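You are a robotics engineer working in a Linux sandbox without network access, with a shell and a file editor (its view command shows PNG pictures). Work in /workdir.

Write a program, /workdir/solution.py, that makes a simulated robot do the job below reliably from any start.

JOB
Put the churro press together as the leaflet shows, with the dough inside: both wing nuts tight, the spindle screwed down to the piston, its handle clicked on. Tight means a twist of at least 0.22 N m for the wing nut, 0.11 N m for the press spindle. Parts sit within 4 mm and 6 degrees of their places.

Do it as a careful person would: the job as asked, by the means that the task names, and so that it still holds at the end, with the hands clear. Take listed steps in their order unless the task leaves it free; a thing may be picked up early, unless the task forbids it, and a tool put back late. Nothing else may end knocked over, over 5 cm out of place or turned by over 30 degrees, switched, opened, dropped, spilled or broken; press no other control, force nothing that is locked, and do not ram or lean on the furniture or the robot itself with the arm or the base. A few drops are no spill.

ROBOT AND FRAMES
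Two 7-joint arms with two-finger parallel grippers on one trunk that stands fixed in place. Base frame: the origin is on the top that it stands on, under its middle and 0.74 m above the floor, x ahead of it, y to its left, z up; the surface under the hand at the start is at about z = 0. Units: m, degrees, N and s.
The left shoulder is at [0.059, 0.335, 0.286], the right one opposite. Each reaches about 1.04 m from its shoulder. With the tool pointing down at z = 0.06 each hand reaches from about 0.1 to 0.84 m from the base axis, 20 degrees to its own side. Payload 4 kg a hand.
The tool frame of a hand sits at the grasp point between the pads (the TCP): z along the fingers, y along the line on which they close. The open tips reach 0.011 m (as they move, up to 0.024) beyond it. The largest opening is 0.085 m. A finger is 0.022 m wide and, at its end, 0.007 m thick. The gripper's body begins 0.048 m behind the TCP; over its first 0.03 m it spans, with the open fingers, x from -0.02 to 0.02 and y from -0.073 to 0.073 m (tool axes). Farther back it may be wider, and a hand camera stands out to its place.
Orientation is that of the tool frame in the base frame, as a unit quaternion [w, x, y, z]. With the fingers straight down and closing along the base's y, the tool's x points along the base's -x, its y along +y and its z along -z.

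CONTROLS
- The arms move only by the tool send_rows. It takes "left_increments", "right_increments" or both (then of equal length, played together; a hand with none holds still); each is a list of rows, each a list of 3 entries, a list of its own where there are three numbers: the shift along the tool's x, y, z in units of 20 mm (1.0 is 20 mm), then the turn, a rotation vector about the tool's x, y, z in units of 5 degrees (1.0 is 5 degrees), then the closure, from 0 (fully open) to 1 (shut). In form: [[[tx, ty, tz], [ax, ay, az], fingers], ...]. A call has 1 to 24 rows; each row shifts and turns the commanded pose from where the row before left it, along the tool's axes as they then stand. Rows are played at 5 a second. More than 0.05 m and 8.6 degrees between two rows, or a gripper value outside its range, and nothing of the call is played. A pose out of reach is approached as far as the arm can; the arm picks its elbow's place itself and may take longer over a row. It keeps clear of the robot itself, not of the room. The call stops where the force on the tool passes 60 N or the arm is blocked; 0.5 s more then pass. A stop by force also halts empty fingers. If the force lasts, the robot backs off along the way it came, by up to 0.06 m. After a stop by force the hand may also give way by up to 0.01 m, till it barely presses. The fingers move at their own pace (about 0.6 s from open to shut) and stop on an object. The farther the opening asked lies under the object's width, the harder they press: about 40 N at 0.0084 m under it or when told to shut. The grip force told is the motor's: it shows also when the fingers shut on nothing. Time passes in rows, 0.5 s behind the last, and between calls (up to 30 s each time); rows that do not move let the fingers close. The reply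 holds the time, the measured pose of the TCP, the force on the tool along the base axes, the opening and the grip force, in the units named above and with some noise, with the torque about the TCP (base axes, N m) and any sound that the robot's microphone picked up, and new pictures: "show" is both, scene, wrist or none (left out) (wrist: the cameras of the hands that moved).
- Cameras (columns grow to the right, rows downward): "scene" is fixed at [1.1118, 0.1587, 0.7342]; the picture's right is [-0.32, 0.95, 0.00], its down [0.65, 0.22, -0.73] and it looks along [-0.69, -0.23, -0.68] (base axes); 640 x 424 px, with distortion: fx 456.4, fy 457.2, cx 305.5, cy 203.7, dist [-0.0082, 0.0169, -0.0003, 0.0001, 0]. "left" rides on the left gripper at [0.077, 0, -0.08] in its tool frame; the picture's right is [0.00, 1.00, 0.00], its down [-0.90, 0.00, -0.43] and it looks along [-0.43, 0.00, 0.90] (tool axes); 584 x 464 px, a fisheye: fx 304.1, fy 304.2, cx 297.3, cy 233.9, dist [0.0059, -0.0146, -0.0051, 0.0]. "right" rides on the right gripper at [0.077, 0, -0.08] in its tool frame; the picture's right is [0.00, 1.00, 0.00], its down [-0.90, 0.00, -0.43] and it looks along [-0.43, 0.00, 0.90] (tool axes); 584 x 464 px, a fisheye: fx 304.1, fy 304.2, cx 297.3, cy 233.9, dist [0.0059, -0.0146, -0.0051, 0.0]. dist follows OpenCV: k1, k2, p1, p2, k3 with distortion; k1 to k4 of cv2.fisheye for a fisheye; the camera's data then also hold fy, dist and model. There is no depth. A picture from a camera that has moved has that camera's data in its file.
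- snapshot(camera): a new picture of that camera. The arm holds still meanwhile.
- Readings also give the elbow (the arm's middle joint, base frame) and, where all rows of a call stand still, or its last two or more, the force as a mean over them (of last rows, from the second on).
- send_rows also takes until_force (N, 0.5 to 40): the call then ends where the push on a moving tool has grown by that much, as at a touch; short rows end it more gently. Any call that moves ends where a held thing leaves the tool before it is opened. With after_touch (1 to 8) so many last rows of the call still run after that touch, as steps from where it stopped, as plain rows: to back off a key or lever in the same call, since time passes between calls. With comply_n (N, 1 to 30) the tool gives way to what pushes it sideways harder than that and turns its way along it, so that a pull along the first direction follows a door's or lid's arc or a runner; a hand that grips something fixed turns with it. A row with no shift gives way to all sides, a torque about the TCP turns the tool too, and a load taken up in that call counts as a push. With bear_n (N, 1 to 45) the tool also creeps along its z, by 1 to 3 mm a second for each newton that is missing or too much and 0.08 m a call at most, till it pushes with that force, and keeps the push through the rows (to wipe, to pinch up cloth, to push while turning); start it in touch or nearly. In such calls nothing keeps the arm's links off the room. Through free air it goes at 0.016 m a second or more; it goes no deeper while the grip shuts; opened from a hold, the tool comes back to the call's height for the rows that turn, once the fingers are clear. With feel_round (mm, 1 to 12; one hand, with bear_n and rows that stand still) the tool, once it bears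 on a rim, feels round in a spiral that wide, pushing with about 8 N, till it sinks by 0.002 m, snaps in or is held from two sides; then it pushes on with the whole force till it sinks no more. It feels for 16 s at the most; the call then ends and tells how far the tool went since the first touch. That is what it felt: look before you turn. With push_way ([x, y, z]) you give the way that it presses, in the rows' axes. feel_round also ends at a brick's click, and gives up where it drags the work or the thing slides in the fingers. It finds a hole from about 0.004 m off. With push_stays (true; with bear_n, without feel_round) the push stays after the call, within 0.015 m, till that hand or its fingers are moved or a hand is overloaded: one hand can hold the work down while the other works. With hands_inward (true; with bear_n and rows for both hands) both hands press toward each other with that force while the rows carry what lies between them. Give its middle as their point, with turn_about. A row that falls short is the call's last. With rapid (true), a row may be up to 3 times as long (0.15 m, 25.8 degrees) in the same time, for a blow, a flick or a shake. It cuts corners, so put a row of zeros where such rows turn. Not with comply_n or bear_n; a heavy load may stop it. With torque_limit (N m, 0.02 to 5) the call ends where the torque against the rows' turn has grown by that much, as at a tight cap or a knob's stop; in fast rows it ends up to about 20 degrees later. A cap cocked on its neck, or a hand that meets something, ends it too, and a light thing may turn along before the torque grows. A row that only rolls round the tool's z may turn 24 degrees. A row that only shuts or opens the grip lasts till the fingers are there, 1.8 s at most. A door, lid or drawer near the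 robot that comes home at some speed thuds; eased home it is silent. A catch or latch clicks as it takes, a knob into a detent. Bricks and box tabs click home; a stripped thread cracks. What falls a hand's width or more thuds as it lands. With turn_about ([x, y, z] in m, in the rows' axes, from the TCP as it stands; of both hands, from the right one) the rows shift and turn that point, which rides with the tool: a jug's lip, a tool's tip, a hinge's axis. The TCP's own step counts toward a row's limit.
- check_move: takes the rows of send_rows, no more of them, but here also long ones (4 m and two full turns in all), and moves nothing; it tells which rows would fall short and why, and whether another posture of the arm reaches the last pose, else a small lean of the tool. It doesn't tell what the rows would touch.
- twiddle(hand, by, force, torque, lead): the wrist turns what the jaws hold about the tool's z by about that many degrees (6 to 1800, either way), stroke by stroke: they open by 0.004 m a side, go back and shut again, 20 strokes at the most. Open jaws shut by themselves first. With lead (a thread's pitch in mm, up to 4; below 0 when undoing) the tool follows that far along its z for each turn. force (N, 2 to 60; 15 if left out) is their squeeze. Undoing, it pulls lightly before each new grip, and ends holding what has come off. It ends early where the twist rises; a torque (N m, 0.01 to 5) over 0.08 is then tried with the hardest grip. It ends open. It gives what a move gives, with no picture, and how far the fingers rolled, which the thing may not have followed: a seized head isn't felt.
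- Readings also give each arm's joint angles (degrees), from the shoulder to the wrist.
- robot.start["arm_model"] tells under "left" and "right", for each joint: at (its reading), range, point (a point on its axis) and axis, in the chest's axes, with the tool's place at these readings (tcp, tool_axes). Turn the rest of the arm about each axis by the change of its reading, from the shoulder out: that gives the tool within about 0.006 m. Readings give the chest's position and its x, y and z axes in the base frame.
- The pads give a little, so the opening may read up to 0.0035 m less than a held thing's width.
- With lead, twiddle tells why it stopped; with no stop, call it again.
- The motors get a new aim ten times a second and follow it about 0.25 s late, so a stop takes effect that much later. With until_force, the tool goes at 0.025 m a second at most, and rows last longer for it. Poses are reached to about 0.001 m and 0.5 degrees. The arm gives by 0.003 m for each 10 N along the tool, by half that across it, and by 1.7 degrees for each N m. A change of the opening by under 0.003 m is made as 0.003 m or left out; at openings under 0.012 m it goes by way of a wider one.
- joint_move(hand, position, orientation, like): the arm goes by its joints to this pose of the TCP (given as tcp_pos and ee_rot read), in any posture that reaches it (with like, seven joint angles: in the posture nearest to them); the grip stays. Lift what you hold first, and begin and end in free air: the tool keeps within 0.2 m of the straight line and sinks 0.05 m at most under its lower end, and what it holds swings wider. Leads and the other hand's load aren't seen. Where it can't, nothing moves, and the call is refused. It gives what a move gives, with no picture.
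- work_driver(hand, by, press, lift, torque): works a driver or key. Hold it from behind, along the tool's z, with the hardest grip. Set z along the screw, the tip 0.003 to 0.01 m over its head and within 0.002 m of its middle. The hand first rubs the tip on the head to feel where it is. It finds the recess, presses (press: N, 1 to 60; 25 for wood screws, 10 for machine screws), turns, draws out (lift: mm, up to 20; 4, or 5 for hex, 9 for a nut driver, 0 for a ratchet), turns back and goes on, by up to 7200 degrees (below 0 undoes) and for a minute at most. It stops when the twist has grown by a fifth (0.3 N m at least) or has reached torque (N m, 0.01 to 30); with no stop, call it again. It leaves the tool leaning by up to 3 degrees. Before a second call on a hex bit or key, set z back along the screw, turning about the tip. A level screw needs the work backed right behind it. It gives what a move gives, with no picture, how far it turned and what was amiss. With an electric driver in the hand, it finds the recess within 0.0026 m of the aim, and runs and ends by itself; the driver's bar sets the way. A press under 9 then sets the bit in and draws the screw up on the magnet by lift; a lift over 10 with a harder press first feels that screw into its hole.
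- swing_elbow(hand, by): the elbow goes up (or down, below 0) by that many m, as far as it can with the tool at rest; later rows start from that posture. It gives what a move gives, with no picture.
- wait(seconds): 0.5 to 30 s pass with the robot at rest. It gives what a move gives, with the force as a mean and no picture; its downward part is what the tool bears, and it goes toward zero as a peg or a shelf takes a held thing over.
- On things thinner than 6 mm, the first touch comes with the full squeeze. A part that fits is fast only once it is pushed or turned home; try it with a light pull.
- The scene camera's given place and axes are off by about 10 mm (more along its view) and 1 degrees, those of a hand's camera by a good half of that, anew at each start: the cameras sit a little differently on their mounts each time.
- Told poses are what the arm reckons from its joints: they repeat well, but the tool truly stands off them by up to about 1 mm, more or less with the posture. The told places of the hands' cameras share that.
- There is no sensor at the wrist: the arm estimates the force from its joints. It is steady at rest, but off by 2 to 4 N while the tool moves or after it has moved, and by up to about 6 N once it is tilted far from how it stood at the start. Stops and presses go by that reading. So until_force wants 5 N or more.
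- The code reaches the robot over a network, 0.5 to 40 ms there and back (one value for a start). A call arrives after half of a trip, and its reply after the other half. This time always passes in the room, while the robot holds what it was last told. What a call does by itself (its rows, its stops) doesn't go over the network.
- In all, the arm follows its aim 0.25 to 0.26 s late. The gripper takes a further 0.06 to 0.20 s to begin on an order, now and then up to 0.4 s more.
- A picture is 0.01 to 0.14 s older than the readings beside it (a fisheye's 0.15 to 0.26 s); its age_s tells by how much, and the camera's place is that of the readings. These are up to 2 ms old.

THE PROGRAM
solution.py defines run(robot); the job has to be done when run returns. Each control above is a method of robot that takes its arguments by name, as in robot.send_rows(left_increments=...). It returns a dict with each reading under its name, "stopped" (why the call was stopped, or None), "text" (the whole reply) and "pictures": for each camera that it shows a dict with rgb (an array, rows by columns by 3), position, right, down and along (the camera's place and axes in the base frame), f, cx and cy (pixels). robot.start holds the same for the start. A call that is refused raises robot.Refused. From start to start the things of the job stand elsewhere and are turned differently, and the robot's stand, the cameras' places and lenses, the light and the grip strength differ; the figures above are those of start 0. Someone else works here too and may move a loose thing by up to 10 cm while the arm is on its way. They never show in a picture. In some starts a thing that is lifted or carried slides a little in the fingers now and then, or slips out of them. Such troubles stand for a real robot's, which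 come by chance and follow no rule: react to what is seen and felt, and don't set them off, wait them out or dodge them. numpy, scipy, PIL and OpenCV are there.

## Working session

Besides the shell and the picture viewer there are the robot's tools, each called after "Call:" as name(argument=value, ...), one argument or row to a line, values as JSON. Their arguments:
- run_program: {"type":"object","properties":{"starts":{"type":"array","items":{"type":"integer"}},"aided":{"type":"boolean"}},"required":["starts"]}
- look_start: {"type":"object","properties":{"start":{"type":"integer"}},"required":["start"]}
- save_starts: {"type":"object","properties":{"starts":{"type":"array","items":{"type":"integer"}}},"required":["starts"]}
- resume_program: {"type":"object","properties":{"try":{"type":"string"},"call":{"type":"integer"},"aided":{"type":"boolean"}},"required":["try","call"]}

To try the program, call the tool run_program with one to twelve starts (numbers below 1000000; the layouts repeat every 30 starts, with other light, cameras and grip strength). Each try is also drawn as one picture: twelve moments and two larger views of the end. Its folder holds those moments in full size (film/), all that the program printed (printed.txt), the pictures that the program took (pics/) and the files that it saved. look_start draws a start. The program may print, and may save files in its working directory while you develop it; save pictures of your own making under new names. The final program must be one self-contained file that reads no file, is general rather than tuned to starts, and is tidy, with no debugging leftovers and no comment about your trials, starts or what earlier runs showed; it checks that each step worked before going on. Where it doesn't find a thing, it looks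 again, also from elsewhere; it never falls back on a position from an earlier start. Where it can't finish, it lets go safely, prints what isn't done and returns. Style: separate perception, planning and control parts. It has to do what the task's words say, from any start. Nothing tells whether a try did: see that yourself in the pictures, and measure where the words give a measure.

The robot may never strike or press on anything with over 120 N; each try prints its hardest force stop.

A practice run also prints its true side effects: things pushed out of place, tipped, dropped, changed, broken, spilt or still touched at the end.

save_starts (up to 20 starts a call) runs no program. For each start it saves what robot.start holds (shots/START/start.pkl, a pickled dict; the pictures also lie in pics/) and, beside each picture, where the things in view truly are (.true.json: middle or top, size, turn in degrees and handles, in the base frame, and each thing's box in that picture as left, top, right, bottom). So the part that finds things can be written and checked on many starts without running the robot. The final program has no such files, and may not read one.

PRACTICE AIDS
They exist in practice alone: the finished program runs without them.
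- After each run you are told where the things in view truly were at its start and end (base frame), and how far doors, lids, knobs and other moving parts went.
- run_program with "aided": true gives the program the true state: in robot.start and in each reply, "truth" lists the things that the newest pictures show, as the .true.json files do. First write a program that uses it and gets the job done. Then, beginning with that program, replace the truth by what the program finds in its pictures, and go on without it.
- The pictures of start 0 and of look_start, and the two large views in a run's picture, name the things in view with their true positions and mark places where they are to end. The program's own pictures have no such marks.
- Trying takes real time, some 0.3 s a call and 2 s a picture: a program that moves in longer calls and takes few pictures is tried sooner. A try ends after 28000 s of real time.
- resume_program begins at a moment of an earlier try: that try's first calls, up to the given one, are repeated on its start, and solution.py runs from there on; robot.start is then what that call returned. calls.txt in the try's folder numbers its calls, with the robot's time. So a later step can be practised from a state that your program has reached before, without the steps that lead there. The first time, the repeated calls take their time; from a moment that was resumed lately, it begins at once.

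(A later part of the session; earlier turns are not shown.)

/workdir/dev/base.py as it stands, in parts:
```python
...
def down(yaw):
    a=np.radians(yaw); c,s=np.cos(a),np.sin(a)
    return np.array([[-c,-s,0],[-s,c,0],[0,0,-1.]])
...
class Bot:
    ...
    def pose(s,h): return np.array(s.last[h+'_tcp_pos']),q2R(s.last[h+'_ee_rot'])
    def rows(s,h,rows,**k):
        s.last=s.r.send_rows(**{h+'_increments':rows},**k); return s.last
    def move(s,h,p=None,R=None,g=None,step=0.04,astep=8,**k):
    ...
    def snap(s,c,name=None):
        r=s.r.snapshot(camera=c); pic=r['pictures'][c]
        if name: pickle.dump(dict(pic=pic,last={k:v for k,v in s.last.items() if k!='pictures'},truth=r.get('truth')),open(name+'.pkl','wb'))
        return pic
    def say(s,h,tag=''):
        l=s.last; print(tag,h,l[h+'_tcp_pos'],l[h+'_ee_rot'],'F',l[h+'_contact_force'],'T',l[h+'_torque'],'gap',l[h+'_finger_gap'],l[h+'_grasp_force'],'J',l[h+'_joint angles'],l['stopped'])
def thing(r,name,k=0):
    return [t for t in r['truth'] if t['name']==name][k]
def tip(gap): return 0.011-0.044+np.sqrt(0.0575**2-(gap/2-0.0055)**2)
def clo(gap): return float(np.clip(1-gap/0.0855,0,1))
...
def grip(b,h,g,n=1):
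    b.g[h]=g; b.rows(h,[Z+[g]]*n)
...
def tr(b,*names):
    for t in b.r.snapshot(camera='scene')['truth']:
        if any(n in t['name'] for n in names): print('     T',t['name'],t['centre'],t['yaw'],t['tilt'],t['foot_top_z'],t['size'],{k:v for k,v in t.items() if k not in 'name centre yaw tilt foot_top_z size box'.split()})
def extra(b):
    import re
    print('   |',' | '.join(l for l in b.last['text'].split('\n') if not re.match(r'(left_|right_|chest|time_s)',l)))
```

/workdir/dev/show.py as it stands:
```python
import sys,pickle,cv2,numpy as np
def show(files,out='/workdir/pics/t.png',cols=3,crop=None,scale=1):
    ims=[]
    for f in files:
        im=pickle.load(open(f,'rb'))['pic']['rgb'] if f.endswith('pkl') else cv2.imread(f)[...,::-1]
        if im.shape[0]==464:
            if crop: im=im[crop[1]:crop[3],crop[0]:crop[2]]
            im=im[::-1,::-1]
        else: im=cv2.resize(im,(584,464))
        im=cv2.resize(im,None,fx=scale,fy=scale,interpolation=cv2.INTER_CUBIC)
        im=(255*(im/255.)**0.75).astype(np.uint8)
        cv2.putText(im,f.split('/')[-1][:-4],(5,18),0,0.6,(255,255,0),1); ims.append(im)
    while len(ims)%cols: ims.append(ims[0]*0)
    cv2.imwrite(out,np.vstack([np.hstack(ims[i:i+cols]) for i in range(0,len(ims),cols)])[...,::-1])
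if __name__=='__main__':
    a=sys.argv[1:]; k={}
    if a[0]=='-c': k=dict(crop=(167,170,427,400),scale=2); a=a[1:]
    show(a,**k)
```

```bash
cd /workdir; cut -c1-170 runs/009_start3/printed.txt | head -16; cd runs/009_start3; python3 ../../dev/show.py dough_{grip,held,over,done}.pkl piston_over.pkl piston_done.pkl
```

```text
gap0.0403 right [0.6013, -0.2842, 0.0572] [-0.001, -0.423, 0.906, 0.001] F [-1.1, 0.1, 1.0] T [0.08, 0.13, 0.3] gap 0.0405 3.6 J [-27.9, 87.6, -99.0, 82.6, 88.6, 99.4, 17
   | right joints allow a turn about the tool's z of: [350.0, 0.0]
lift right [0.5998, -0.2848, 0.0896] [0.001, -0.428, 0.904, -0.002] F [1.6, -0.6, -0.8] T [0.21, 0.23, -0.05] gap 0.0405 3.6 J [-26.5, 88.8, -107.2, 82.1, 91.5, 107.2, 17
     T churro dough plug [0.599, -0.285, 0.059] 90.0 0 [0.036, 0.082] [0.044, 0.044, 0.045] {}
stopped stopped in row 9 (right hand): the held thing left the tool; the commanded pose is now the measured one
     T churro dough plug [0.456, -0.044, 0.022] 0.0 90 [-0.004, 0.048] [0.044, 0.044, 0.045] {}
down right [0.5426, 0.0356, 0.1786] [-0.002, -0.427, 0.904, 0.001] F [0.1, 0.1, -0.4] T [-0.01, 0.07, 0.44] gap 0.0392 0.0 J [12.1, 71.1, -90.0, 58.2, 73.5, 99.9, 158.8] 
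     T churro dough plug [0.456, -0.044, 0.022] 0.0 90 [-0.004, 0.048] [0.044, 0.044, 0.045] {}
   | right joints allow a turn about the tool's z of: [360.0, -10.0]
     T press barrel [0.542, 0.035, 0.111] 90.0 0 [0.067, 0.155] [0.055, 0.055, 0.088] {}
     T churro dough plug [0.456, -0.044, 0.022] 0.0 90 [-0.004, 0.048] [0.044, 0.044, 0.045] {}
wait [ 0.1 -0.2 -0.1] [-0.003, -0.427, 0.904, 0.001]
wait [ 0.1 -0.2 -0.2] [-0.003, -0.427, 0.904, 0.001]
wait [ 0.1 -0.2 -0.2] [-0.003, -0.427, 0.904, 0.001]
wait [ 0.1 -0.2 -0.2] [-0.003, -0.427, 0.904, 0.001]
zero [ 0.1 -0.2 -0.2] [-0.003, -0.427, 0.904, 0.001]
```

View /workdir/pics/t.png

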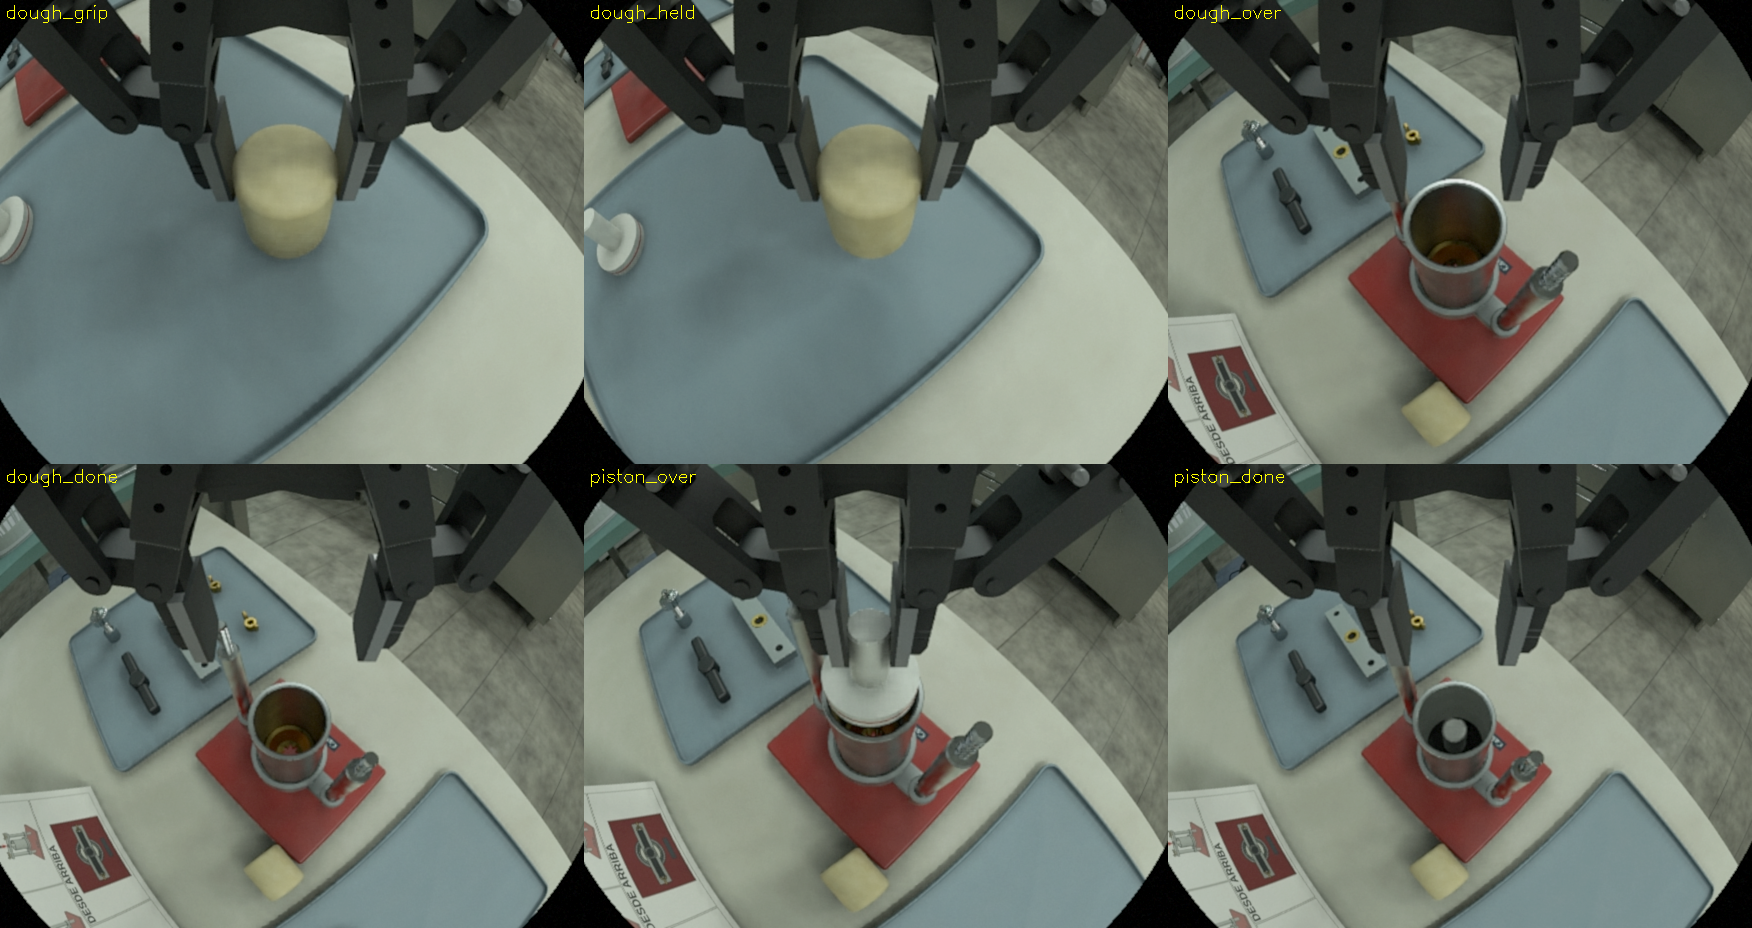

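```bash
cd /workdir; cat > dev/e5.py <<'E'
def run(robot):
    b=Bot(robot); h='right'
    S=np.array([0.5421,0.0353]); R=down(50.5); xy=(0.6009,-0.2849)
    for gap in (0.0393,):
        grip(b,h,clo(gap),3); b.say(h,f'gap{gap}'); extra(b)
    def st(tag):
        b.say(h,tag); t=thing(robot.snapshot(camera=h),'churro dough plug'); print('      rel',np.round((t['centre']-b.pose(h)[0])*1e3,1),t['tilt'])
    b.move(h,[*xy,0.09],R,step=0.01); st('lift')
    b.last=robot.wait(seconds=5); st('wait')
    b.move(h,[*xy,0.29],R); st('up')
    b.move(h,[0.57,-0.12,0.29],R); st('half')
    b.move(h,[*S,0.29],R); st('across')
    b.move(h,[*S,0.216],R); st('over'); b.snap(h,'dough_over')
    b.move(h,[*S,0.179],R,step=0.005,until_force=6); st('down')
    grip(b,h,clo(0.056)); extra(b); tr(b,'dough','barrel')
    b.move(h,[*S,0.26],R); b.snap(h,'dough_done')
    xy=(0.4506,-0.1698); off=0.048-0.016+tip(0.018)
    b.move(h,[*xy,0.26],R,g=clo(0.045)); b.move(h,[*xy,0.004+off],R); grip(b,h,1); b.say(h)
    b.move(h,[*xy,0.27],R); b.move(h,[*S,0.27],R); b.move(h,[*S,0.162+off],R); b.snap(h,'piston_over')
    b.move(h,[*S,0.12+off],R,step=0.005,until_force=6); b.say(h,'down'); tr(b,'dough','piston')
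    grip(b,h,clo(0.035)); extra(b); tr(b,'dough','piston')
    b.move(h,[*S,0.26],R); b.snap(h,'piston_done')
    b.move(h,[0.45,-0.3,0.35],down(0))
E
cat dev/base.py dev/e5.py > solution.py
```

```text
(no output)
```

Call:
resume_program(
  try="runs/008_start3",
  call=59,
  aided=true,
)

```text
start 3: the program ran to its end; ended at 98 s after 34 calls; force stops 0; side effects: none; picture: runs/010_start3/film.png
truly, at the start (base frame, m): churro press stand middle [0.541, 0.035, 0.103], turned 96.0 degrees; star nozzle middle [0.6, -0.17, 0.014], turned 90.0 degrees; press barrel middle [0.45, -0.285, 0.048], turned 90.0 degrees; churro dough plug middle [0.6, -0.285, 0.027], turned 90.0 degrees; press piston middle [0.45, -0.17, 0.028], turned 90.0 degrees; press crossbar middle [0.54, 0.256, 0.011], turned 88.0 degrees; wing nut middle [0.624, 0.219, 0.014], turned 88.0 degrees; wing nut middle [0.627, 0.319, 0.014], turned 88.0 degrees; press spindle middle [0.453, 0.354, 0.04], turned 88.0 degrees; press handle middle [0.455, 0.244, 0.014], turned 88.0 degrees; churro press tray middle [0.525, -0.23, 0.006], turned 90.0 degrees; churro press tray middle [0.531, 0.281, 0.013], turned 88.0 degrees; leaflet middle [0.226, -0.044, 0.133], turned 90.0 degrees
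truly, at the end (base frame, m): churro press stand middle [0.541, 0.035, 0.103], turned 96.0 degrees; press barrel middle [0.542, 0.035, 0.111], turned 90.0 degrees; churro dough plug middle [0.542, 0.036, 0.106], turned 88.0 degrees; press piston middle [0.543, 0.035, 0.152], turned 90.0 degrees; press crossbar middle [0.54, 0.256, 0.011], turned 88.0 degrees; wing nut middle [0.624, 0.219, 0.014], turned 88.0 degrees; wing nut middle [0.627, 0.319, 0.014], turned 88.0 degrees; press spindle middle [0.453, 0.354, 0.04], turned 88.0 degrees; press handle middle [0.455, 0.244, 0.014], turned 88.0 degrees; churro press tray middle [0.525, -0.23, 0.006], turned 90.0 degrees; burger press plunger middle [0.64, 0.77, 0.302], slid to -0.0 (shut 0.0, open 0.085); salad spinner lid middle [0.355, 0.805, 0.255], turned to -0.0 degrees (shut 0.0, open 105.0); churro press tray middle [0.531, 0.281, 0.013], turned 88.0 degrees; salad spinner basket middle [0.35, 0.805, 0.169], turned to -0.0 degrees (shut 0.0, open 360.0); salad spinner middle [0.341, 0.805, 0.187], turned 90.0 degrees; leaflet middle [0.226, -0.044, 0.133], turned 90.0 degrees
truly, parts that move: burger press plunger slides from 0 (shut) to 85 (open) mm: -0 at the start, -0 to -0 on the way, -0 at the end; salad spinner lid turns from 0 (shut) to 105 (open) degrees: -0 at the start, -0 to -0 on the way, -0 at the end; salad spinner basket turns from 0 (shut) to 360 (open) degrees: -0 at the start, -0 to -0 on the way, -0 at the end; salad spinner crank turns from 0 (shut) to 360 (open) degrees: -0 at the start, -0 to -0 on the way, -0 at the end
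pose is now the measured one
lift right [0.6009, -0.2847, 0.0896] [0.0, -0.427, 0.904, 0.001] F [1.8, -0.7, -1.4] T [0.15, 0.34, -0.04] gap 0.04 1.2 J [-26.4, 89.3, -107.8, 81.6, 91.8, 107.6, 175.6] None
      rel [ -0.9  -0.3 -29.6] 0
wait right [0.6009, -0.2847, 0.0896] [0.0, -0.427, 0.904, 0.001] F [1.8, -0.7, -1.3] T [0.16, 0.33, -0.05] gap 0.04 2.2 J [-26.4, 89.2, -107.7, 81.6, 91.7, 107.6, 175.6] None
      rel [ -0.9  -0.3 -29.6] 0
up right [0.6012, -0.2851, 0.1212] [0.003, -0.419, 0.908, 0.004] F [0.8, 0.2, -1.5] T [-0.16, 0.03, 0.3] gap 0.04 1.7 J [-23.5, 91.8, -118.7, 80.1, 97.1, 117.4, 175.1] None
      rel [ -1.2   0.1 -30.2] 1
half right [0.5697, -0.1198, 0.2899] [0.002, -0.426, 0.905, 0.0] F [-0.7, -0.3, -1.3] T [0.0, -0.13, 0.19] gap 0.04 1.7 J [-5.5, 61.7, -97.0, 60.1, 67.9, 109.1, 170.2] None
      rel [ -0.7  -0.2 -29.9] 0
across right [0.542, 0.0348, 0.2903] [-0.002, -0.428, 0.904, 0.0] F [-1.3, -0.8, -2.5] T [0.2, -0.25, 0.14] gap 0.04 1.9 J [17.6, 62.8, -91.3, 42.8, 71.4, 110.6, 166.6] None
      rel [ -1.   -0.8 -30.3] 0
over right [0.5415, 0.0361, 0.2157] [-0.002, -0.428, 0.904, 0.0] F [-0.9, -1.0, -1.4] T [0.19, -0.17, 0.13] gap 0.04 1.7 J [13.5, 68.1, -90.6, 54.2, 72.1, 103.2, 160.8] None
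      rel [ -0.5  -1.1 -29.7] 0
down right [0.5431, 0.0354, 0.1791] [-0.002, -0.428, 0.904, 0.0] F [-0.8, -0.9, -1.7] T [0.18, -0.09, 0.4] gap 0.04 2.1 J [12.1, 70.6, -89.0, 58.1, 72.6, 99.4, 159.1] None
      rel [ -1.1  -0.4 -30.1] 0
   | right joints allow a turn about the tool's z of: [360.0, -10.0]
     T press barrel [0.542, 0.035, 0.111] 90.0 0 [0.067, 0.155] [0.055, 0.055, 0.088] {}
     T churro dough plug [0.542, 0.036, 0.106] 88.0 0 [0.083, 0.128] [0.044, 0.044, 0.045] {}
 right [0.449, -0.1695, 0.0603] [-0.001, -0.426, 0.905, 0.0] F [-0.3, -0.8, -1.2] T [0.04, 0.02, 0.24] gap 0.0176 37.8 J [-20.3, 78.5, -91.5, 108.5, 78.5, 87.8, 142.3] None
down right [0.543, 0.0345, 0.1806] [0.001, -0.426, 0.905, 0.0] F [-0.8, 0.1, 7.5] T [-0.08, 0.15, 0.28] gap 0.0176 37.8 J [11.9, 70.4, -89.2, 58.7, 72.8, 99.3, 158.5] None
     T churro dough plug [0.542, 0.036, 0.104] 88.0 0 [0.081, 0.127] [0.044, 0.044, 0.045] {}
     T press piston [0.543, 0.035, 0.15] 90.0 0 [0.126, 0.174] [0.046, 0.046, 0.048] {}
   | right joints allow a turn about the tool's z of: [360.0, -10.0]
     T churro dough plug [0.542, 0.036, 0.105] 88.0 0 [0.083, 0.128] [0.044, 0.044, 0.045] {}
     T press piston [0.543, 0.035, 0.151] 90.0 0 [0.128, 0.175] [0.046, 0.046, 0.048] {}
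```

```bash
cd /workdir; cut -c1-150 runs/010_start3/printed.txt; tail -3 runs/010_start3/calls.txt
```

```text
gap0.0393 right [0.6013, -0.2842, 0.0565] [-0.001, -0.423, 0.906, 0.001] F [-0.1, -0.3, 0.3] T [0.19, 0.23, 0.37] gap 0.04 0.9 J [-27.9, 87.6, -99.0, 
   | right joints allow a turn about the tool's z of: [350.0, 0.0] | stopped in row 3 (right hand): the held thing left the tool; the commanded pose i
lift right [0.6009, -0.2847, 0.0896] [0.0, -0.427, 0.904, 0.001] F [1.8, -0.7, -1.4] T [0.15, 0.34, -0.04] gap 0.04 1.2 J [-26.4, 89.3, -107.8, 81.6, 
      rel [ -0.9  -0.3 -29.6] 0
wait right [0.6009, -0.2847, 0.0896] [0.0, -0.427, 0.904, 0.001] F [1.8, -0.7, -1.3] T [0.16, 0.33, -0.05] gap 0.04 2.2 J [-26.4, 89.2, -107.7, 81.6, 
      rel [ -0.9  -0.3 -29.6] 0
up right [0.6012, -0.2851, 0.1212] [0.003, -0.419, 0.908, 0.004] F [0.8, 0.2, -1.5] T [-0.16, 0.03, 0.3] gap 0.04 1.7 J [-23.5, 91.8, -118.7, 80.1, 97
      rel [ -1.2   0.1 -30.2] 1
half right [0.5697, -0.1198, 0.2899] [0.002, -0.426, 0.905, 0.0] F [-0.7, -0.3, -1.3] T [0.0, -0.13, 0.19] gap 0.04 1.7 J [-5.5, 61.7, -97.0, 60.1, 67
      rel [ -0.7  -0.2 -29.9] 0
across right [0.542, 0.0348, 0.2903] [-0.002, -0.428, 0.904, 0.0] F [-1.3, -0.8, -2.5] T [0.2, -0.25, 0.14] gap 0.04 1.9 J [17.6, 62.8, -91.3, 42.8, 7
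      rel [ -1.   -0.8 -30.3] 0
over right [0.5415, 0.0361, 0.2157] [-0.002, -0.428, 0.904, 0.0] F [-0.9, -1.0, -1.4] T [0.19, -0.17, 0.13] gap 0.04 1.7 J [13.5, 68.1, -90.6, 54.2, 7
      rel [ -0.5  -1.1 -29.7] 0
down right [0.5431, 0.0354, 0.1791] [-0.002, -0.428, 0.904, 0.0] F [-0.8, -0.9, -1.7] T [0.18, -0.09, 0.4] gap 0.04 2.1 J [12.1, 70.6, -89.0, 58.1, 72
      rel [ -1.1  -0.4 -30.1] 0
   | right joints allow a turn about the tool's z of: [360.0, -10.0]
     T press barrel [0.542, 0.035, 0.111] 90.0 0 [0.067, 0.155] [0.055, 0.055, 0.088] {}
     T churro dough plug [0.542, 0.036, 0.106] 88.0 0 [0.083, 0.128] [0.044, 0.044, 0.045] {}
 right [0.449, -0.1695, 0.0603] [-0.001, -0.426, 0.905, 0.0] F [-0.3, -0.8, -1.2] T [0.04, 0.02, 0.24] gap 0.0176 37.8 J [-20.3, 78.5, -91.5, 108.5, 7
down right [0.543, 0.0345, 0.1806] [0.001, -0.426, 0.905, 0.0] F [-0.8, 0.1, 7.5] T [-0.08, 0.15, 0.28] gap 0.0176 37.8 J [11.9, 70.4, -89.2, 58.7, 72
     T churro dough plug [0.542, 0.036, 0.104] 88.0 0 [0.081, 0.127] [0.044, 0.044, 0.045] {}
     T press piston [0.543, 0.035, 0.15] 90.0 0 [0.126, 0.174] [0.046, 0.046, 0.048] {}
   | right joints allow a turn about the tool's z of: [360.0, -10.0]
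     T churro dough plug [0.542, 0.036, 0.105] 88.0 0 [0.083, 0.128] [0.044, 0.044, 0.045] {}
     T press piston [0.543, 0.035, 0.151] 90.0 0 [0.128, 0.175] [0.046, 0.046, 0.048] {}
91 95.7 s send_rows
92 95.7 s snapshot
93 98.2 s send_rows
```

```bash
cd /workdir; cat > dev/e6.py <<'E'
def run(robot):
    b=Bot(robot); h='left'
    def st(tag,name,k=0):
        b.say(h,tag)
        for t in robot.snapshot(camera=h)['truth']:
            if t['name']==name: print('      ',t['centre'],'rel',np.round((t['centre']-b.pose(h)[0])*1e3,1),t['yaw'],t['tilt'],t['foot_top_z'])
    S=np.array([0.5422,0.0351]); xy=(0.5416,0.2561); R=down(88.3)
    off=0.002+tip(0.03)
    b.move(h,[*xy,0.25],R,g=clo(0.055)); b.move(h,[*xy,0.07],R); b.snap(h,'bar_pre')
    b.move(h,[*xy,0.004+off],R); grip(b,h,1); st('grip','press crossbar')
    b.move(h,[*xy,0.25],R); st('up','press crossbar'); b.snap(h,'bar_held')
    R=down(95.5)
    b.move(h,[*S,0.25],R); b.move(h,[*S,0.212+off],R); st('over','press crossbar'); b.snap(h,'bar_over')
    b.move(h,[*S,0.172+off],R,step=0.004,until_force=8); st('down','press crossbar'); extra(b); b.snap(h,'bar_down')
    if b.pose(h)[0][2]-off>0.182:
        b.rows(h,[Z+[1]]*3,bear_n=10,feel_round=4); st('feel','press crossbar'); extra(b)
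    grip(b,h,clo(0.045)); st('open','press crossbar')
    b.move(h,[*S,0.27],R); b.snap(h,'bar_done')
    xy=(0.6254,0.2186); R=down(88.3); off=0.002+tip(0.017)
    b.move(h,[*xy,0.27],R,g=clo(0.04)); b.move(h,[*xy,0.07],R); b.snap(h,'nut_pre')
    b.move(h,[*xy,0.004+off],R); grip(b,h,1); st('grip','wing nut')
    b.move(h,[*xy,0.26],R); st('up','wing nut'); b.snap(h,'nut_held')
    a=np.radians(95.5); P=S+0.055*np.array([np.cos(a),np.sin(a)]); R=down(185)
    b.move(h,[*P,0.26],R); b.move(h,[*P,0.212+off],R); st('over','wing nut'); b.snap(h,'nut_over')
    b.move(h,[*P,0.195+off],R,step=0.003,until_force=6); st('down','wing nut'); extra(b); b.snap(h,'nut_down')
E
cat dev/base.py dev/e6.py > solution.py
```

```text
(no output)
```

Call:
resume_program(
  try="runs/010_start3",
  call=93,
  aided=true,
)

```text
start 3: the program ran to its end; ended at 132 s after 36 calls; force stops 0; side effects: cp nut0 is still touched; picture: runs/011_start3/film.png
truly, at the start (base frame, m): churro press stand middle [0.541, 0.035, 0.103], turned 96.0 degrees; star nozzle middle [0.6, -0.17, 0.014], turned 90.0 degrees; press barrel middle [0.45, -0.285, 0.048], turned 90.0 degrees; churro dough plug middle [0.6, -0.285, 0.027], turned 90.0 degrees; press piston middle [0.45, -0.17, 0.028], turned 90.0 degrees; press crossbar middle [0.54, 0.256, 0.011], turned 88.0 degrees; wing nut middle [0.624, 0.219, 0.014], turned 88.0 degrees; wing nut middle [0.627, 0.319, 0.014], turned 88.0 degrees; press spindle middle [0.453, 0.354, 0.04], turned 88.0 degrees; press handle middle [0.455, 0.244, 0.014], turned 88.0 degrees; churro press tray middle [0.525, -0.23, 0.006], turned 90.0 degrees; churro press tray middle [0.531, 0.281, 0.013], turned 88.0 degrees; leaflet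 middle [0.226, -0.044, 0.133], turned 90.0 degrees
truly, at the end (base frame, m): churro press stand middle [0.541, 0.035, 0.103], turned 96.0 degrees; press barrel middle [0.542, 0.035, 0.111], turned 90.0 degrees; press piston middle [0.543, 0.035, 0.152], turned 90.0 degrees; press crossbar middle [0.542, 0.036, 0.185], turned 96.0 degrees; wing nut middle [0.536, 0.09, 0.209], turned -175.0 degrees; wing nut middle [0.627, 0.319, 0.014], turned 88.0 degrees; press spindle middle [0.453, 0.354, 0.04], turned 88.0 degrees; press handle middle [0.455, 0.244, 0.014], turned 88.0 degrees; churro press tray middle [0.531, 0.281, 0.013], turned 88.0 degrees; leaflet middle [0.226, -0.044, 0.133], turned 90.0 degrees; churro press tray middle [0.525, -0.23, 0.006], turned 90.0 degrees
truly, parts that move: burger press plunger slides from 0 (shut) to 85 (open) mm: -0 at the start, -0 to -0 on the way, -0 at the end; salad spinner lid turns from 0 (shut) to 105 (open) degrees: -0 at the start, -0 to -0 on the way, -0 at the end; salad spinner basket turns from 0 (shut) to 360 (open) degrees: -0 at the start, -0 to -0 on the way, -0 at the end
as was asked; the commanded pose now lies on the row's line, as far along as the tool got
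       [0.542, 0.036, 0.185] rel [  0.1   0.1 -19.6] 96.0 0 [0.178, 0.192]
   | left joints allow a turn about the tool's z of: [160.0, -260.0] | stopped in row 10 (left hand): the force on the tool changed by as much as was asked; the commanded pose now lies on the row's line, as far along as the tool got
open left [0.5419, 0.0359, 0.2045] [-0.002, 0.74, -0.673, 0.001] F [-1.2, -0.7, -0.5] T [0.06, -0.31, 0.11] gap 0.0449 0.1 J [15.2, 43.3, -33.1, 68.2, 23.1, 74.7, 37.6] None
       [0.542, 0.036, 0.185] rel [  0.1   0.1 -19.5] 96.0 0 [0.178, 0.192]
grip left [0.6249, 0.2184, 0.03] [0.003, -0.697, 0.717, 0.0] F [-1.2, -0.9, -0.6] T [0.0, -0.18, -0.02] gap 0.0167 37.9 J [-3.6, 56.5, -28.9, 76.6, 30.1, 54.3, 59.7] None
       [0.625, 0.219, 0.014] rel [  0.1   0.6 -16. ] 88.0 1 [0.004, 0.024]
       [0.627, 0.319, 0.014] rel [  2.1 100.6 -16. ] 88.0 0 [0.004, 0.024]
up left [0.6265, 0.2189, 0.2586] [-0.002, -0.697, 0.717, 0.001] F [0.5, 0.7, -0.5] T [-0.19, -0.03, 0.16] gap 0.0167 38.2 J [-4.1, 43.6, -34.9, 57.5, 23.2, 85.2, 66.7] None
       [0.626, 0.219, 0.243] rel [ -0.5   0.1 -15.6] 88.0 1 [0.232, 0.253]
       [0.627, 0.319, 0.014] rel [   0.5  100.1 -244.6] 88.0 0 [0.004, 0.024]
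over left [0.5369, 0.0896, 0.2387] [-0.001, 0.999, 0.043, 0.001] F [0.7, 0.7, -0.9] T [-0.21, -0.1, -0.01] gap 0.0167 37.3 J [19.5, 34.3, -12.9, 72.5, 7.7, 73.9, -37.2] None
       [0.537, 0.09, 0.223] rel [  0.1   0.4 -15.7] -175.0 1 [0.212, 0.233]
       [0.627, 0.319, 0.014] rel [  90.1  229.4 -224.7] 88.0 0 [0.004, 0.024]
stopped stopped in row 6 (left hand): the force on the tool changed by as much as was asked; the commanded pose now lies on the row's line, as far along as the tool got
down left [0.5364, 0.0899, 0.2255] [0.0, 0.999, 0.045, 0.0] F [-1.2, 0.0, 1.1] T [0.06, -0.24, 0.12] gap 0.0167 37.9 J [19.4, 34.9, -12.8, 74.1, 7.6, 71.9, -37.4] stopped in row 6 (left hand): the force on the tool changed by as much as was asked; the commanded pose now lies on the row's line, as far along as the tool got
       [0.536, 0.09, 0.209] rel [ -0.4   0.1 -16.5] -175.0 0 [0.199, 0.22]
       [0.627, 0.319, 0.014] rel [  90.6  229.1 -211.5] 88.0 0 [0.004, 0.024]
   | left joints allow a turn about the tool's z of: [240.0, -180.0] | stopped in row 6 (left hand): the force on the tool changed by as much as was asked; the commanded pose now lies on the row's line, as far along as the tool got
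```

```bash
cd /workdir; cut -c1-250 runs/011_start3/printed.txt; tail -3 runs/011_start3/calls.txt; cd runs/011_start3;  python3 ../../dev/show.py bar_{held,over,done}.pkl nut_{held,over,down}.pkl
```

```text
grip left [0.5417, 0.2569, 0.0304] [0.003, -0.698, 0.716, -0.001] F [-0.7, 0.0, 0.1] T [0.04, -0.38, 0.12] gap 0.0299 37.6 J [-8.3, 47.9, -27.2, 97.3, 30.6, 42.1, 57.1] None
       [0.542, 0.257, 0.011] rel [  0.3   0.1 -19.4] 89.0 0 [0.004, 0.018]
up left [0.5426, 0.2558, 0.2494] [-0.001, -0.695, 0.719, 0.0] F [-0.2, 0.2, -1.6] T [-0.07, -0.18, 0.05] gap 0.0299 37.6 J [-13.9, 32.0, -37.6, 80.8, 19.5, 73.8, 67.1] None
       [0.542, 0.256, 0.23] rel [ -0.6   0.2 -19.4] 88.0 1 [0.222, 0.237]
over left [0.5422, 0.0354, 0.2374] [0.001, 0.741, -0.671, 0.001] F [-0.7, 0.1, -3.3] T [-0.06, -0.15, 0.11] gap 0.0299 37.5 J [15.8, 41.7, -32.4, 64.3, 21.2, 79.4, 39.0] None
       [0.542, 0.035, 0.218] rel [ -0.2  -0.4 -19.4] 96.0 0 [0.211, 0.226]
stopped stopped in row 10 (left hand): the force on the tool changed by as much as was asked; the commanded pose now lies on the row's line, as far along as the tool got
down left [0.5419, 0.0359, 0.2046] [-0.002, 0.74, -0.673, 0.001] F [-1.4, -0.7, -0.6] T [0.0, -0.33, 0.12] gap 0.0299 38.0 J [15.2, 43.3, -33.1, 68.2, 23.1, 74.7, 37.6] stopped in row 10 (left hand): the force on the tool changed by as much as was as
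       [0.542, 0.036, 0.185] rel [  0.1   0.1 -19.6] 96.0 0 [0.178, 0.192]
   | left joints allow a turn about the tool's z of: [160.0, -260.0] | stopped in row 10 (left hand): the force on the tool changed by as much as was asked; the commanded pose now lies on the row's line, as far along as the tool got
open left [0.5419, 0.0359, 0.2045] [-0.002, 0.74, -0.673, 0.001] F [-1.2, -0.7, -0.5] T [0.06, -0.31, 0.11] gap 0.0449 0.1 J [15.2, 43.3, -33.1, 68.2, 23.1, 74.7, 37.6] None
       [0.542, 0.036, 0.185] rel [  0.1   0.1 -19.5] 96.0 0 [0.178, 0.192]
grip left [0.6249, 0.2184, 0.03] [0.003, -0.697, 0.717, 0.0] F [-1.2, -0.9, -0.6] T [0.0, -0.18, -0.02] gap 0.0167 37.9 J [-3.6, 56.5, -28.9, 76.6, 30.1, 54.3, 59.7] None
       [0.625, 0.219, 0.014] rel [  0.1   0.6 -16. ] 88.0 1 [0.004, 0.024]
       [0.627, 0.319, 0.014] rel [  2.1 100.6 -16. ] 88.0 0 [0.004, 0.024]
up left [0.6265, 0.2189, 0.2586] [-0.002, -0.697, 0.717, 0.001] F [0.5, 0.7, -0.5] T [-0.19, -0.03, 0.16] gap 0.0167 38.2 J [-4.1, 43.6, -34.9, 57.5, 23.2, 85.2, 66.7] None
       [0.626, 0.219, 0.243] rel [ -0.5   0.1 -15.6] 88.0 1 [0.232, 0.253]
       [0.627, 0.319, 0.014] rel [   0.5  100.1 -244.6] 88.0 0 [0.004, 0.024]
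over left [0.5369, 0.0896, 0.2387] [-0.001, 0.999, 0.043, 0.001] F [0.7, 0.7, -0.9] T [-0.21, -0.1, -0.01] gap 0.0167 37.3 J [19.5, 34.3, -12.9, 72.5, 7.7, 73.9, -37.2] None
       [0.537, 0.09, 0.223] rel [  0.1   0.4 -15.7] -175.0 1 [0.212, 0.233]
       [0.627, 0.319, 0.014] rel [  90.1  229.4 -224.7] 88.0 0 [0.004, 0.024]
stopped stopped in row 6 (left hand): the force on the tool changed by as much as was asked; the commanded pose now lies on the row's line, as far along as the tool got
down left [0.5364, 0.0899, 0.2255] [0.0, 0.999, 0.045, 0.0] F [-1.2, 0.0, 1.1] T [0.06, -0.24, 0.12] gap 0.0167 37.9 J [19.4, 34.9, -12.8, 74.1, 7.6, 71.9, -37.4] stopped in row 6 (left hand): the force on the tool changed by as much as was asked; th
       [0.536, 0.09, 0.209] rel [ -0.4   0.1 -16.5] -175.0 0 [0.199, 0.22]
       [0.627, 0.319, 0.014] rel [  90.6  229.1 -211.5] 88.0 0 [0.004, 0.024]
   | left joints allow a turn about the tool's z of: [240.0, -180.0] | stopped in row 6 (left hand): the force on the tool changed by as much as was asked; the commanded pose now lies on the row's line, as far along as the tool got
127 132.1 s send_rows
128 132.1 s snapshot
129 132.1 s snapshot
```

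View /workdir/pics/t.png

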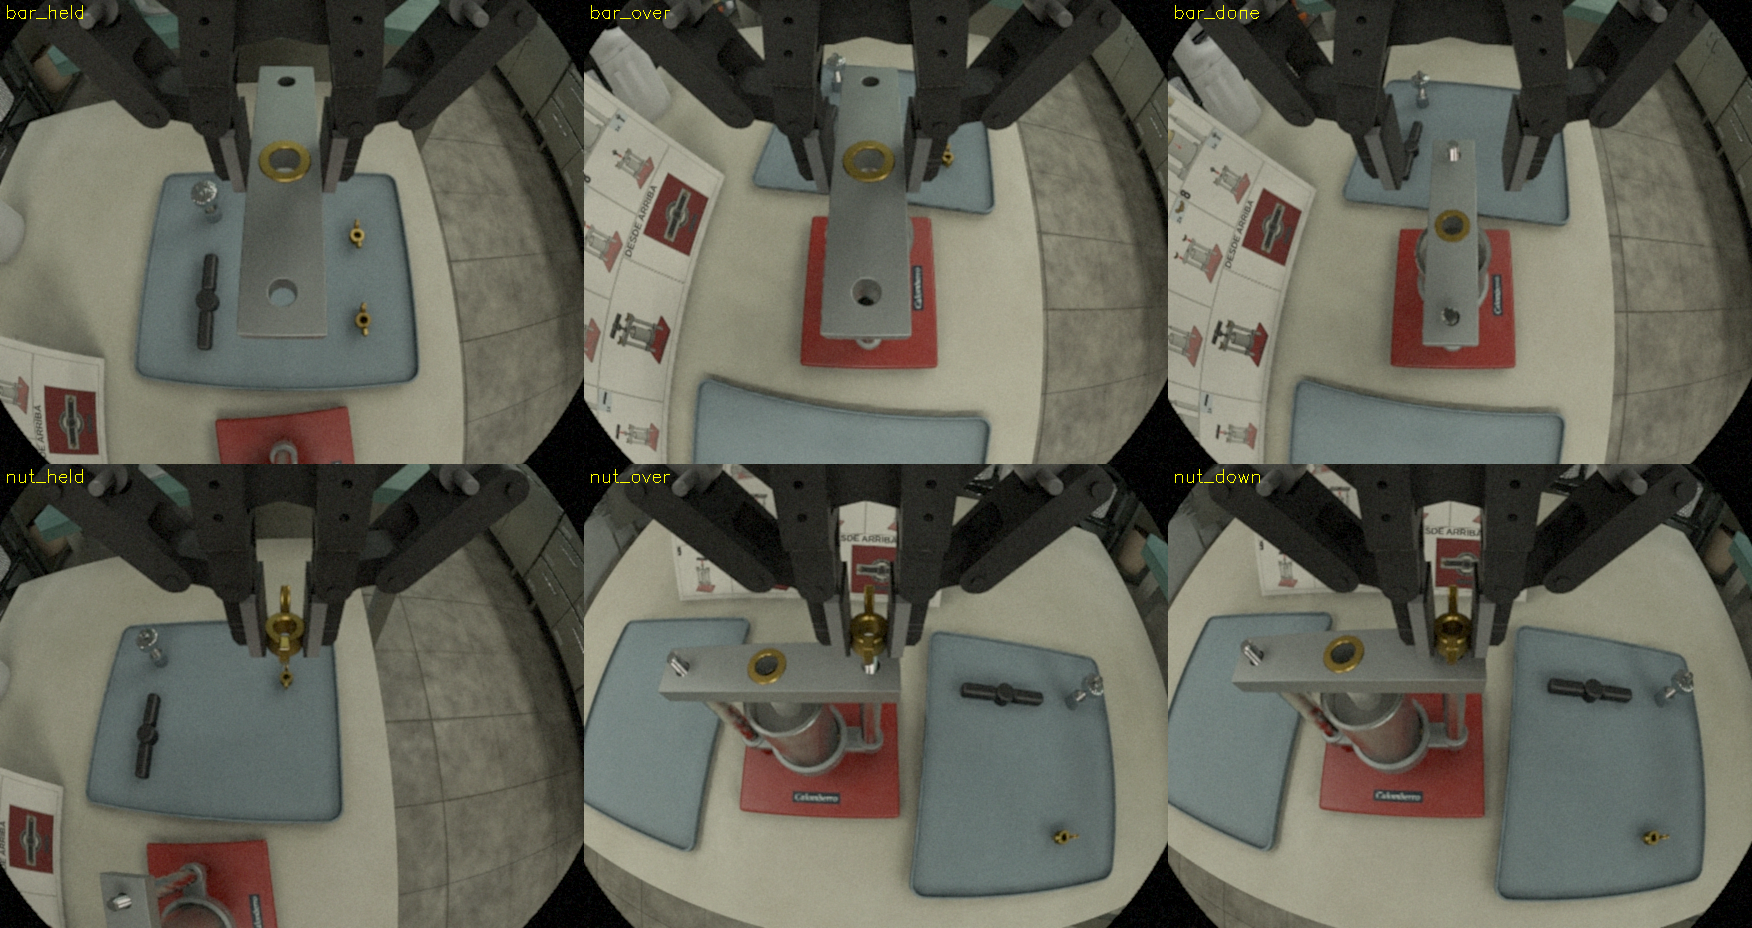

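```bash
cd /workdir; cat > dev/e7.py <<'E'
def run(robot):
    b=Bot(robot); h='left'; b.g[h]=1
    def st(tag,name='wing nut'):
        b.say(h,tag)
        for t in robot.snapshot(camera=h)['truth']:
            if t['name']==name and t['centre'][2]>0.1: print('      ',t['centre'],'rel',np.round((t['centre']-b.pose(h)[0])*1e3,1),t['yaw'],t['tilt'],t['foot_top_z'])
            if 'stand' in t['name']: print('      stand',t['centre'],t['yaw'])
    b.rows(h,[[[0,0,0.0003/0.02/4],[0,0,4.5],1]]*8,torque_limit=0.3); st('turn'); extra(b)
    for k in range(3):
        grip(b,h,clo(0.05)); st('open')
        b.rows(h,[[[0,0,0],[0,0,-4.5],clo(0.05)]]*16)
        grip(b,h,1); st('regrip')
        b.rows(h,[[[0,0,0.00125/0.02/16],[0,0,4.5],1]]*16,torque_limit=0.3); st('turn'); extra(b)
    b.last=robot.twiddle(hand=h,by=360,force=15,torque=0.3,lead=1.25); st('twiddle'); extra(b)
E
cat dev/base.py dev/e7.py > solution.py
```

```text
(no output)
```

Call:
resume_program(
  try="runs/011_start3",
  call=129,
  aided=true,
)

```text
start 3: the program ran to its end; ended at 211 s after 25 calls; force stops 0; side effects: none; picture: runs/012_start3/film.png
truly, at the start (base frame, m): churro press stand middle [0.541, 0.035, 0.103], turned 96.0 degrees; star nozzle middle [0.6, -0.17, 0.014], turned 90.0 degrees; press barrel middle [0.45, -0.285, 0.048], turned 90.0 degrees; churro dough plug middle [0.6, -0.285, 0.027], turned 90.0 degrees; press piston middle [0.45, -0.17, 0.028], turned 90.0 degrees; press crossbar middle [0.54, 0.256, 0.011], turned 88.0 degrees; wing nut middle [0.624, 0.219, 0.014], turned 88.0 degrees; wing nut middle [0.627, 0.319, 0.014], turned 88.0 degrees; press spindle middle [0.453, 0.354, 0.04], turned 88.0 degrees; press handle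 middle [0.455, 0.244, 0.014], turned 88.0 degrees; churro press tray middle [0.525, -0.23, 0.006], turned 90.0 degrees; churro press tray middle [0.531, 0.281, 0.013], turned 88.0 degrees; leaflet middle [0.226, -0.044, 0.133], turned 90.0 degrees
truly, at the end (base frame, m): churro press stand middle [0.541, 0.035, 0.103], turned 96.0 degrees; star nozzle middle [0.542, 0.035, 0.073], turned 90.0 degrees; press barrel middle [0.542, 0.035, 0.111], turned 90.0 degrees; press piston middle [0.543, 0.035, 0.152], turned 90.0 degrees; press crossbar middle [0.542, 0.036, 0.185], turned 95.0 degrees; wing nut middle [0.536, 0.09, 0.205], turned -17.0 degrees; wing nut middle [0.627, 0.319, 0.014], turned 88.0 degrees; press spindle middle [0.453, 0.354, 0.04], turned 88.0 degrees; press handle middle [0.455, 0.244, 0.014], turned 88.0 degrees; churro press tray middle [0.531, 0.281, 0.013], turned 88.0 degrees; leaflet middle [0.226, -0.044, 0.133], turned 90.0 degrees; churro press tray middle [0.525, -0.23, 0.006], turned 90.0 degrees
truly, parts that move: burger press plunger slides from 0 (shut) to 85 (open) mm: -0 at the start, -0 to -0 on the way, -0 at the end; salad spinner lid turns from 0 (shut) to 105 (open) degrees: -0 at the start, -0 to -0 on the way, -0 at the end; salad spinner basket turns from 0 (shut) to 360 (open) degrees: -0 at the start, -0 to -0 on the way, -0 at the end; salad spinner crank turns from 0 (shut) to 360 (open) degrees: -0 at the start, -0 to -0 on the way, -0 at the end
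0.046, 0.999, 0.0] F [-0.9, 1.4, 2.4] T [-0.26, -0.33, 0.07] gap 0.0167 37.6 J [-5.0, 53.3, -73.5, 73.1, 50.3, 87.4, 113.0] None
      stand [0.541, 0.035, 0.103] 96.0
       [0.536, 0.09, 0.208] rel [ -0.7   0.  -15.6] 7.0 0 [0.198, 0.218]
   | left joints allow a turn about the tool's z of: [70.0, -360.0]
open left [0.5367, 0.0901, 0.2232] [0.0, -0.046, 0.999, 0.0] F [-0.3, 1.3, 0.5] T [-0.3, -0.29, 0.08] gap 0.0499 0.0 J [-5.0, 53.3, -73.4, 73.2, 50.3, 87.4, 113.0] None
      stand [0.541, 0.035, 0.103] 96.0
       [0.536, 0.09, 0.208] rel [ -0.7  -0.1 -15.2] 7.0 0 [0.198, 0.218]
regrip left [0.5371, 0.0901, 0.2232] [-0.002, -0.043, 0.999, -0.002] F [-2.1, 1.9, -0.2] T [-0.21, -0.21, 0.11] gap 0.0167 37.5 J [63.0, 60.5, 93.1, 76.3, -61.9, 99.6, -168.5] None
      stand [0.541, 0.035, 0.103] 96.0
       [0.536, 0.09, 0.208] rel [ -1.1  -0.1 -15.2] 7.0 0 [0.198, 0.218]
turn left [0.5368, 0.09, 0.2219] [-0.001, -0.044, 0.999, -0.002] F [-1.5, 0.5, -0.9] T [0.03, -0.26, 0.1] gap 0.0167 38.1 J [-5.5, 54.8, -76.0, 73.3, 52.3, 88.5, 112.1] None
      stand [0.541, 0.035, 0.103] 96.0
       [0.536, 0.09, 0.206] rel [ -0.8   0.  -15.9] 9.0 0 [0.196, 0.216]
   | left joints allow a turn about the tool's z of: [70.0, -360.0]
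open left [0.5368, 0.09, 0.2219] [-0.001, -0.044, 0.999, -0.002] F [-0.6, 0.2, -0.9] T [-0.03, -0.24, 0.13] gap 0.0495 0.1 J [-5.5, 54.7, -75.9, 73.3, 52.2, 88.5, 112.1] None
      stand [0.541, 0.035, 0.103] 96.0
       [0.536, 0.09, 0.206] rel [ -0.8   0.  -15.9] 9.0 0 [0.196, 0.216]
regrip left [0.5366, 0.09, 0.2221] [0.0, -0.046, 0.999, -0.002] F [-0.2, 1.8, 1.8] T [-0.19, -0.19, 0.05] gap 0.0167 38.2 J [63.2, 58.6, 89.8, 76.7, -59.5, 96.8, -170.0] None
      stand [0.541, 0.035, 0.103] 96.0
       [0.536, 0.09, 0.206] rel [ -0.6   0.  -16.1] 9.0 0 [0.196, 0.216]
turn left [0.5368, 0.09, 0.2206] [-0.001, -0.043, 0.999, -0.003] F [-1.0, -0.2, 3.1] T [-0.07, -0.04, -0.06] gap 0.0167 37.6 J [-5.9, 55.9, -78.0, 73.5, 53.9, 89.4, 111.3] None
      stand [0.541, 0.035, 0.103] 96.0
       [0.536, 0.09, 0.205] rel [ -0.8   0.  -15.6] 14.0 0 [0.195, 0.215]
   | left joints allow a turn about the tool's z of: [70.0, -360.0]
twiddle left [0.5367, 0.0898, 0.219] [-0.001, -0.045, 0.999, 0.003] F [-1.4, -0.2, -0.2] T [-0.1, -0.26, 0.23] gap 0.026 0.1 J [-0.1, 45.3, -54.8, 73.5, 36.3, 79.2, 121.9] None
      stand [0.541, 0.035, 0.103] 96.0
       [0.536, 0.09, 0.205] rel [ -0.7   0.2 -14. ] -17.0 0 [0.195, 0.215]
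   | fingers rolled: 360.0 | strokes: 3
```

```bash
cd /workdir; cut -c1-400 runs/012_start3/printed.txt; tail -22 runs/012_start3/calls.txt | tr '\n' ';'
```

```text
turn left [0.5363, 0.0903, 0.2248] [-0.004, -0.045, 0.999, -0.001] F [-3.3, -1.5, -3.1] T [0.06, -0.11, 0.16] gap 0.0167 37.6 J [-5.7, 56.6, -79.6, 72.6, 54.8, 91.3, 110.7] None
      stand [0.541, 0.035, 0.103] 96.0
       [0.536, 0.09, 0.209] rel [ -0.3  -0.3 -15.8] 6.0 0 [0.199, 0.219]
   | left joints allow a turn about the tool's z of: [70.0, -360.0]
open left [0.5363, 0.0903, 0.2249] [-0.003, -0.044, 0.999, -0.001] F [-1.2, -1.1, -1.5] T [0.1, -0.27, 0.11] gap 0.0499 0.0 J [-5.7, 56.5, -79.4, 72.6, 54.7, 91.2, 110.9] None
      stand [0.541, 0.035, 0.103] 96.0
       [0.536, 0.09, 0.209] rel [ -0.3  -0.3 -15.9] 5.0 0 [0.199, 0.219]
regrip left [0.5365, 0.0901, 0.2252] [0.001, -0.044, 0.999, 0.0] F [-0.1, 2.0, 0.3] T [0.1, -0.01, -0.05] gap 0.0167 37.6 J [63.3, 60.9, 94.2, 76.3, -62.4, 100.1, -168.4] None
      stand [0.541, 0.035, 0.103] 96.0
       [0.536, 0.09, 0.209] rel [ -0.5  -0.1 -16.2] 5.0 0 [0.199, 0.219]
turn left [0.5367, 0.09, 0.2236] [0.0, -0.046, 0.999, 0.0] F [-0.9, 1.4, 2.4] T [-0.26, -0.33, 0.07] gap 0.0167 37.6 J [-5.0, 53.3, -73.5, 73.1, 50.3, 87.4, 113.0] None
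      stand [0.541, 0.035, 0.103] 96.0
       [0.536, 0.09, 0.208] rel [ -0.7   0.  -15.6] 7.0 0 [0.198, 0.218]
   | left joints allow a turn about the tool's z of: [70.0, -360.0]
open left [0.5367, 0.0901, 0.2232] [0.0, -0.046, 0.999, 0.0] F [-0.3, 1.3, 0.5] T [-0.3, -0.29, 0.08] gap 0.0499 0.0 J [-5.0, 53.3, -73.4, 73.2, 50.3, 87.4, 113.0] None
      stand [0.541, 0.035, 0.103] 96.0
       [0.536, 0.09, 0.208] rel [ -0.7  -0.1 -15.2] 7.0 0 [0.198, 0.218]
regrip left [0.5371, 0.0901, 0.2232] [-0.002, -0.043, 0.999, -0.002] F [-2.1, 1.9, -0.2] T [-0.21, -0.21, 0.11] gap 0.0167 37.5 J [63.0, 60.5, 93.1, 76.3, -61.9, 99.6, -168.5] None
      stand [0.541, 0.035, 0.103] 96.0
       [0.536, 0.09, 0.208] rel [ -1.1  -0.1 -15.2] 7.0 0 [0.198, 0.218]
turn left [0.5368, 0.09, 0.2219] [-0.001, -0.044, 0.999, -0.002] F [-1.5, 0.5, -0.9] T [0.03, -0.26, 0.1] gap 0.0167 38.1 J [-5.5, 54.8, -76.0, 73.3, 52.3, 88.5, 112.1] None
      stand [0.541, 0.035, 0.103] 96.0
       [0.536, 0.09, 0.206] rel [ -0.8   0.  -15.9] 9.0 0 [0.196, 0.216]
   | left joints allow a turn about the tool's z of: [70.0, -360.0]
open left [0.5368, 0.09, 0.2219] [-0.001, -0.044, 0.999, -0.002] F [-0.6, 0.2, -0.9] T [-0.03, -0.24, 0.13] gap 0.0495 0.1 J [-5.5, 54.7, -75.9, 73.3, 52.2, 88.5, 112.1] None
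      stand [0.541, 0.035, 0.103] 96.0
       [0.536, 0.09, 0.206] rel [ -0.8   0.  -15.9] 9.0 0 [0.196, 0.216]
regrip left [0.5366, 0.09, 0.2221] [0.0, -0.046, 0.999, -0.002] F [-0.2, 1.8, 1.8] T [-0.19, -0.19, 0.05] gap 0.0167 38.2 J [63.2, 58.6, 89.8, 76.7, -59.5, 96.8, -170.0] None
      stand [0.541, 0.035, 0.103] 96.0
       [0.536, 0.09, 0.206] rel [ -0.6   0.  -16.1] 9.0 0 [0.196, 0.216]
turn left [0.5368, 0.09, 0.2206] [-0.001, -0.043, 0.999, -0.003] F [-1.0, -0.2, 3.1] T [-0.07, -0.04, -0.06] gap 0.0167 37.6 J [-5.9, 55.9, -78.0, 73.5, 53.9, 89.4, 111.3] None
      stand [0.541, 0.035, 0.103] 96.0
       [0.536, 0.09, 0.205] rel [ -0.8   0.  -15.6] 14.0 0 [0.195, 0.215]
   | left joints allow a turn about the tool's z of: [70.0, -360.0]
twiddle left [0.5367, 0.0898, 0.219] [-0.001, -0.045, 0.999, 0.003] F [-1.4, -0.2, -0.2] T [-0.1, -0.26, 0.23] gap 0.026 0.1 J [-0.1, 45.3, -54.8, 73.5, 36.3, 79.2, 121.9] None
      stand [0.541, 0.035, 0.103] 96.0
       [0.536, 0.09, 0.205] rel [ -0.7   0.2 -14. ] -17.0 0 [0.195, 0.215]
   | fingers rolled: 360.0 | strokes: 3
133 136.5 s snapshot;134 142.6 s send_rows;135 143.7 s send_rows;136 143.7 s snapshot;137 152.6 s send_rows;138 152.7 s snapshot;139 153.8 s send_rows;140 153.8 s snapshot;141 159.6 s send_rows;142 160.7 s send_rows;143 160.7 s snapshot;144 166.6 s send_rows;145 166.6 s snapshot;146 167.7 s send_rows;147 167.7 s snapshot;148 173.5 s send_rows;149 174.6 s send_rows;150 174.7 s snapshot;151 180.4 s send_rows;152 180.4 s snapshot;153 211.4 s twiddle;154 211.4 s snapshot;
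```

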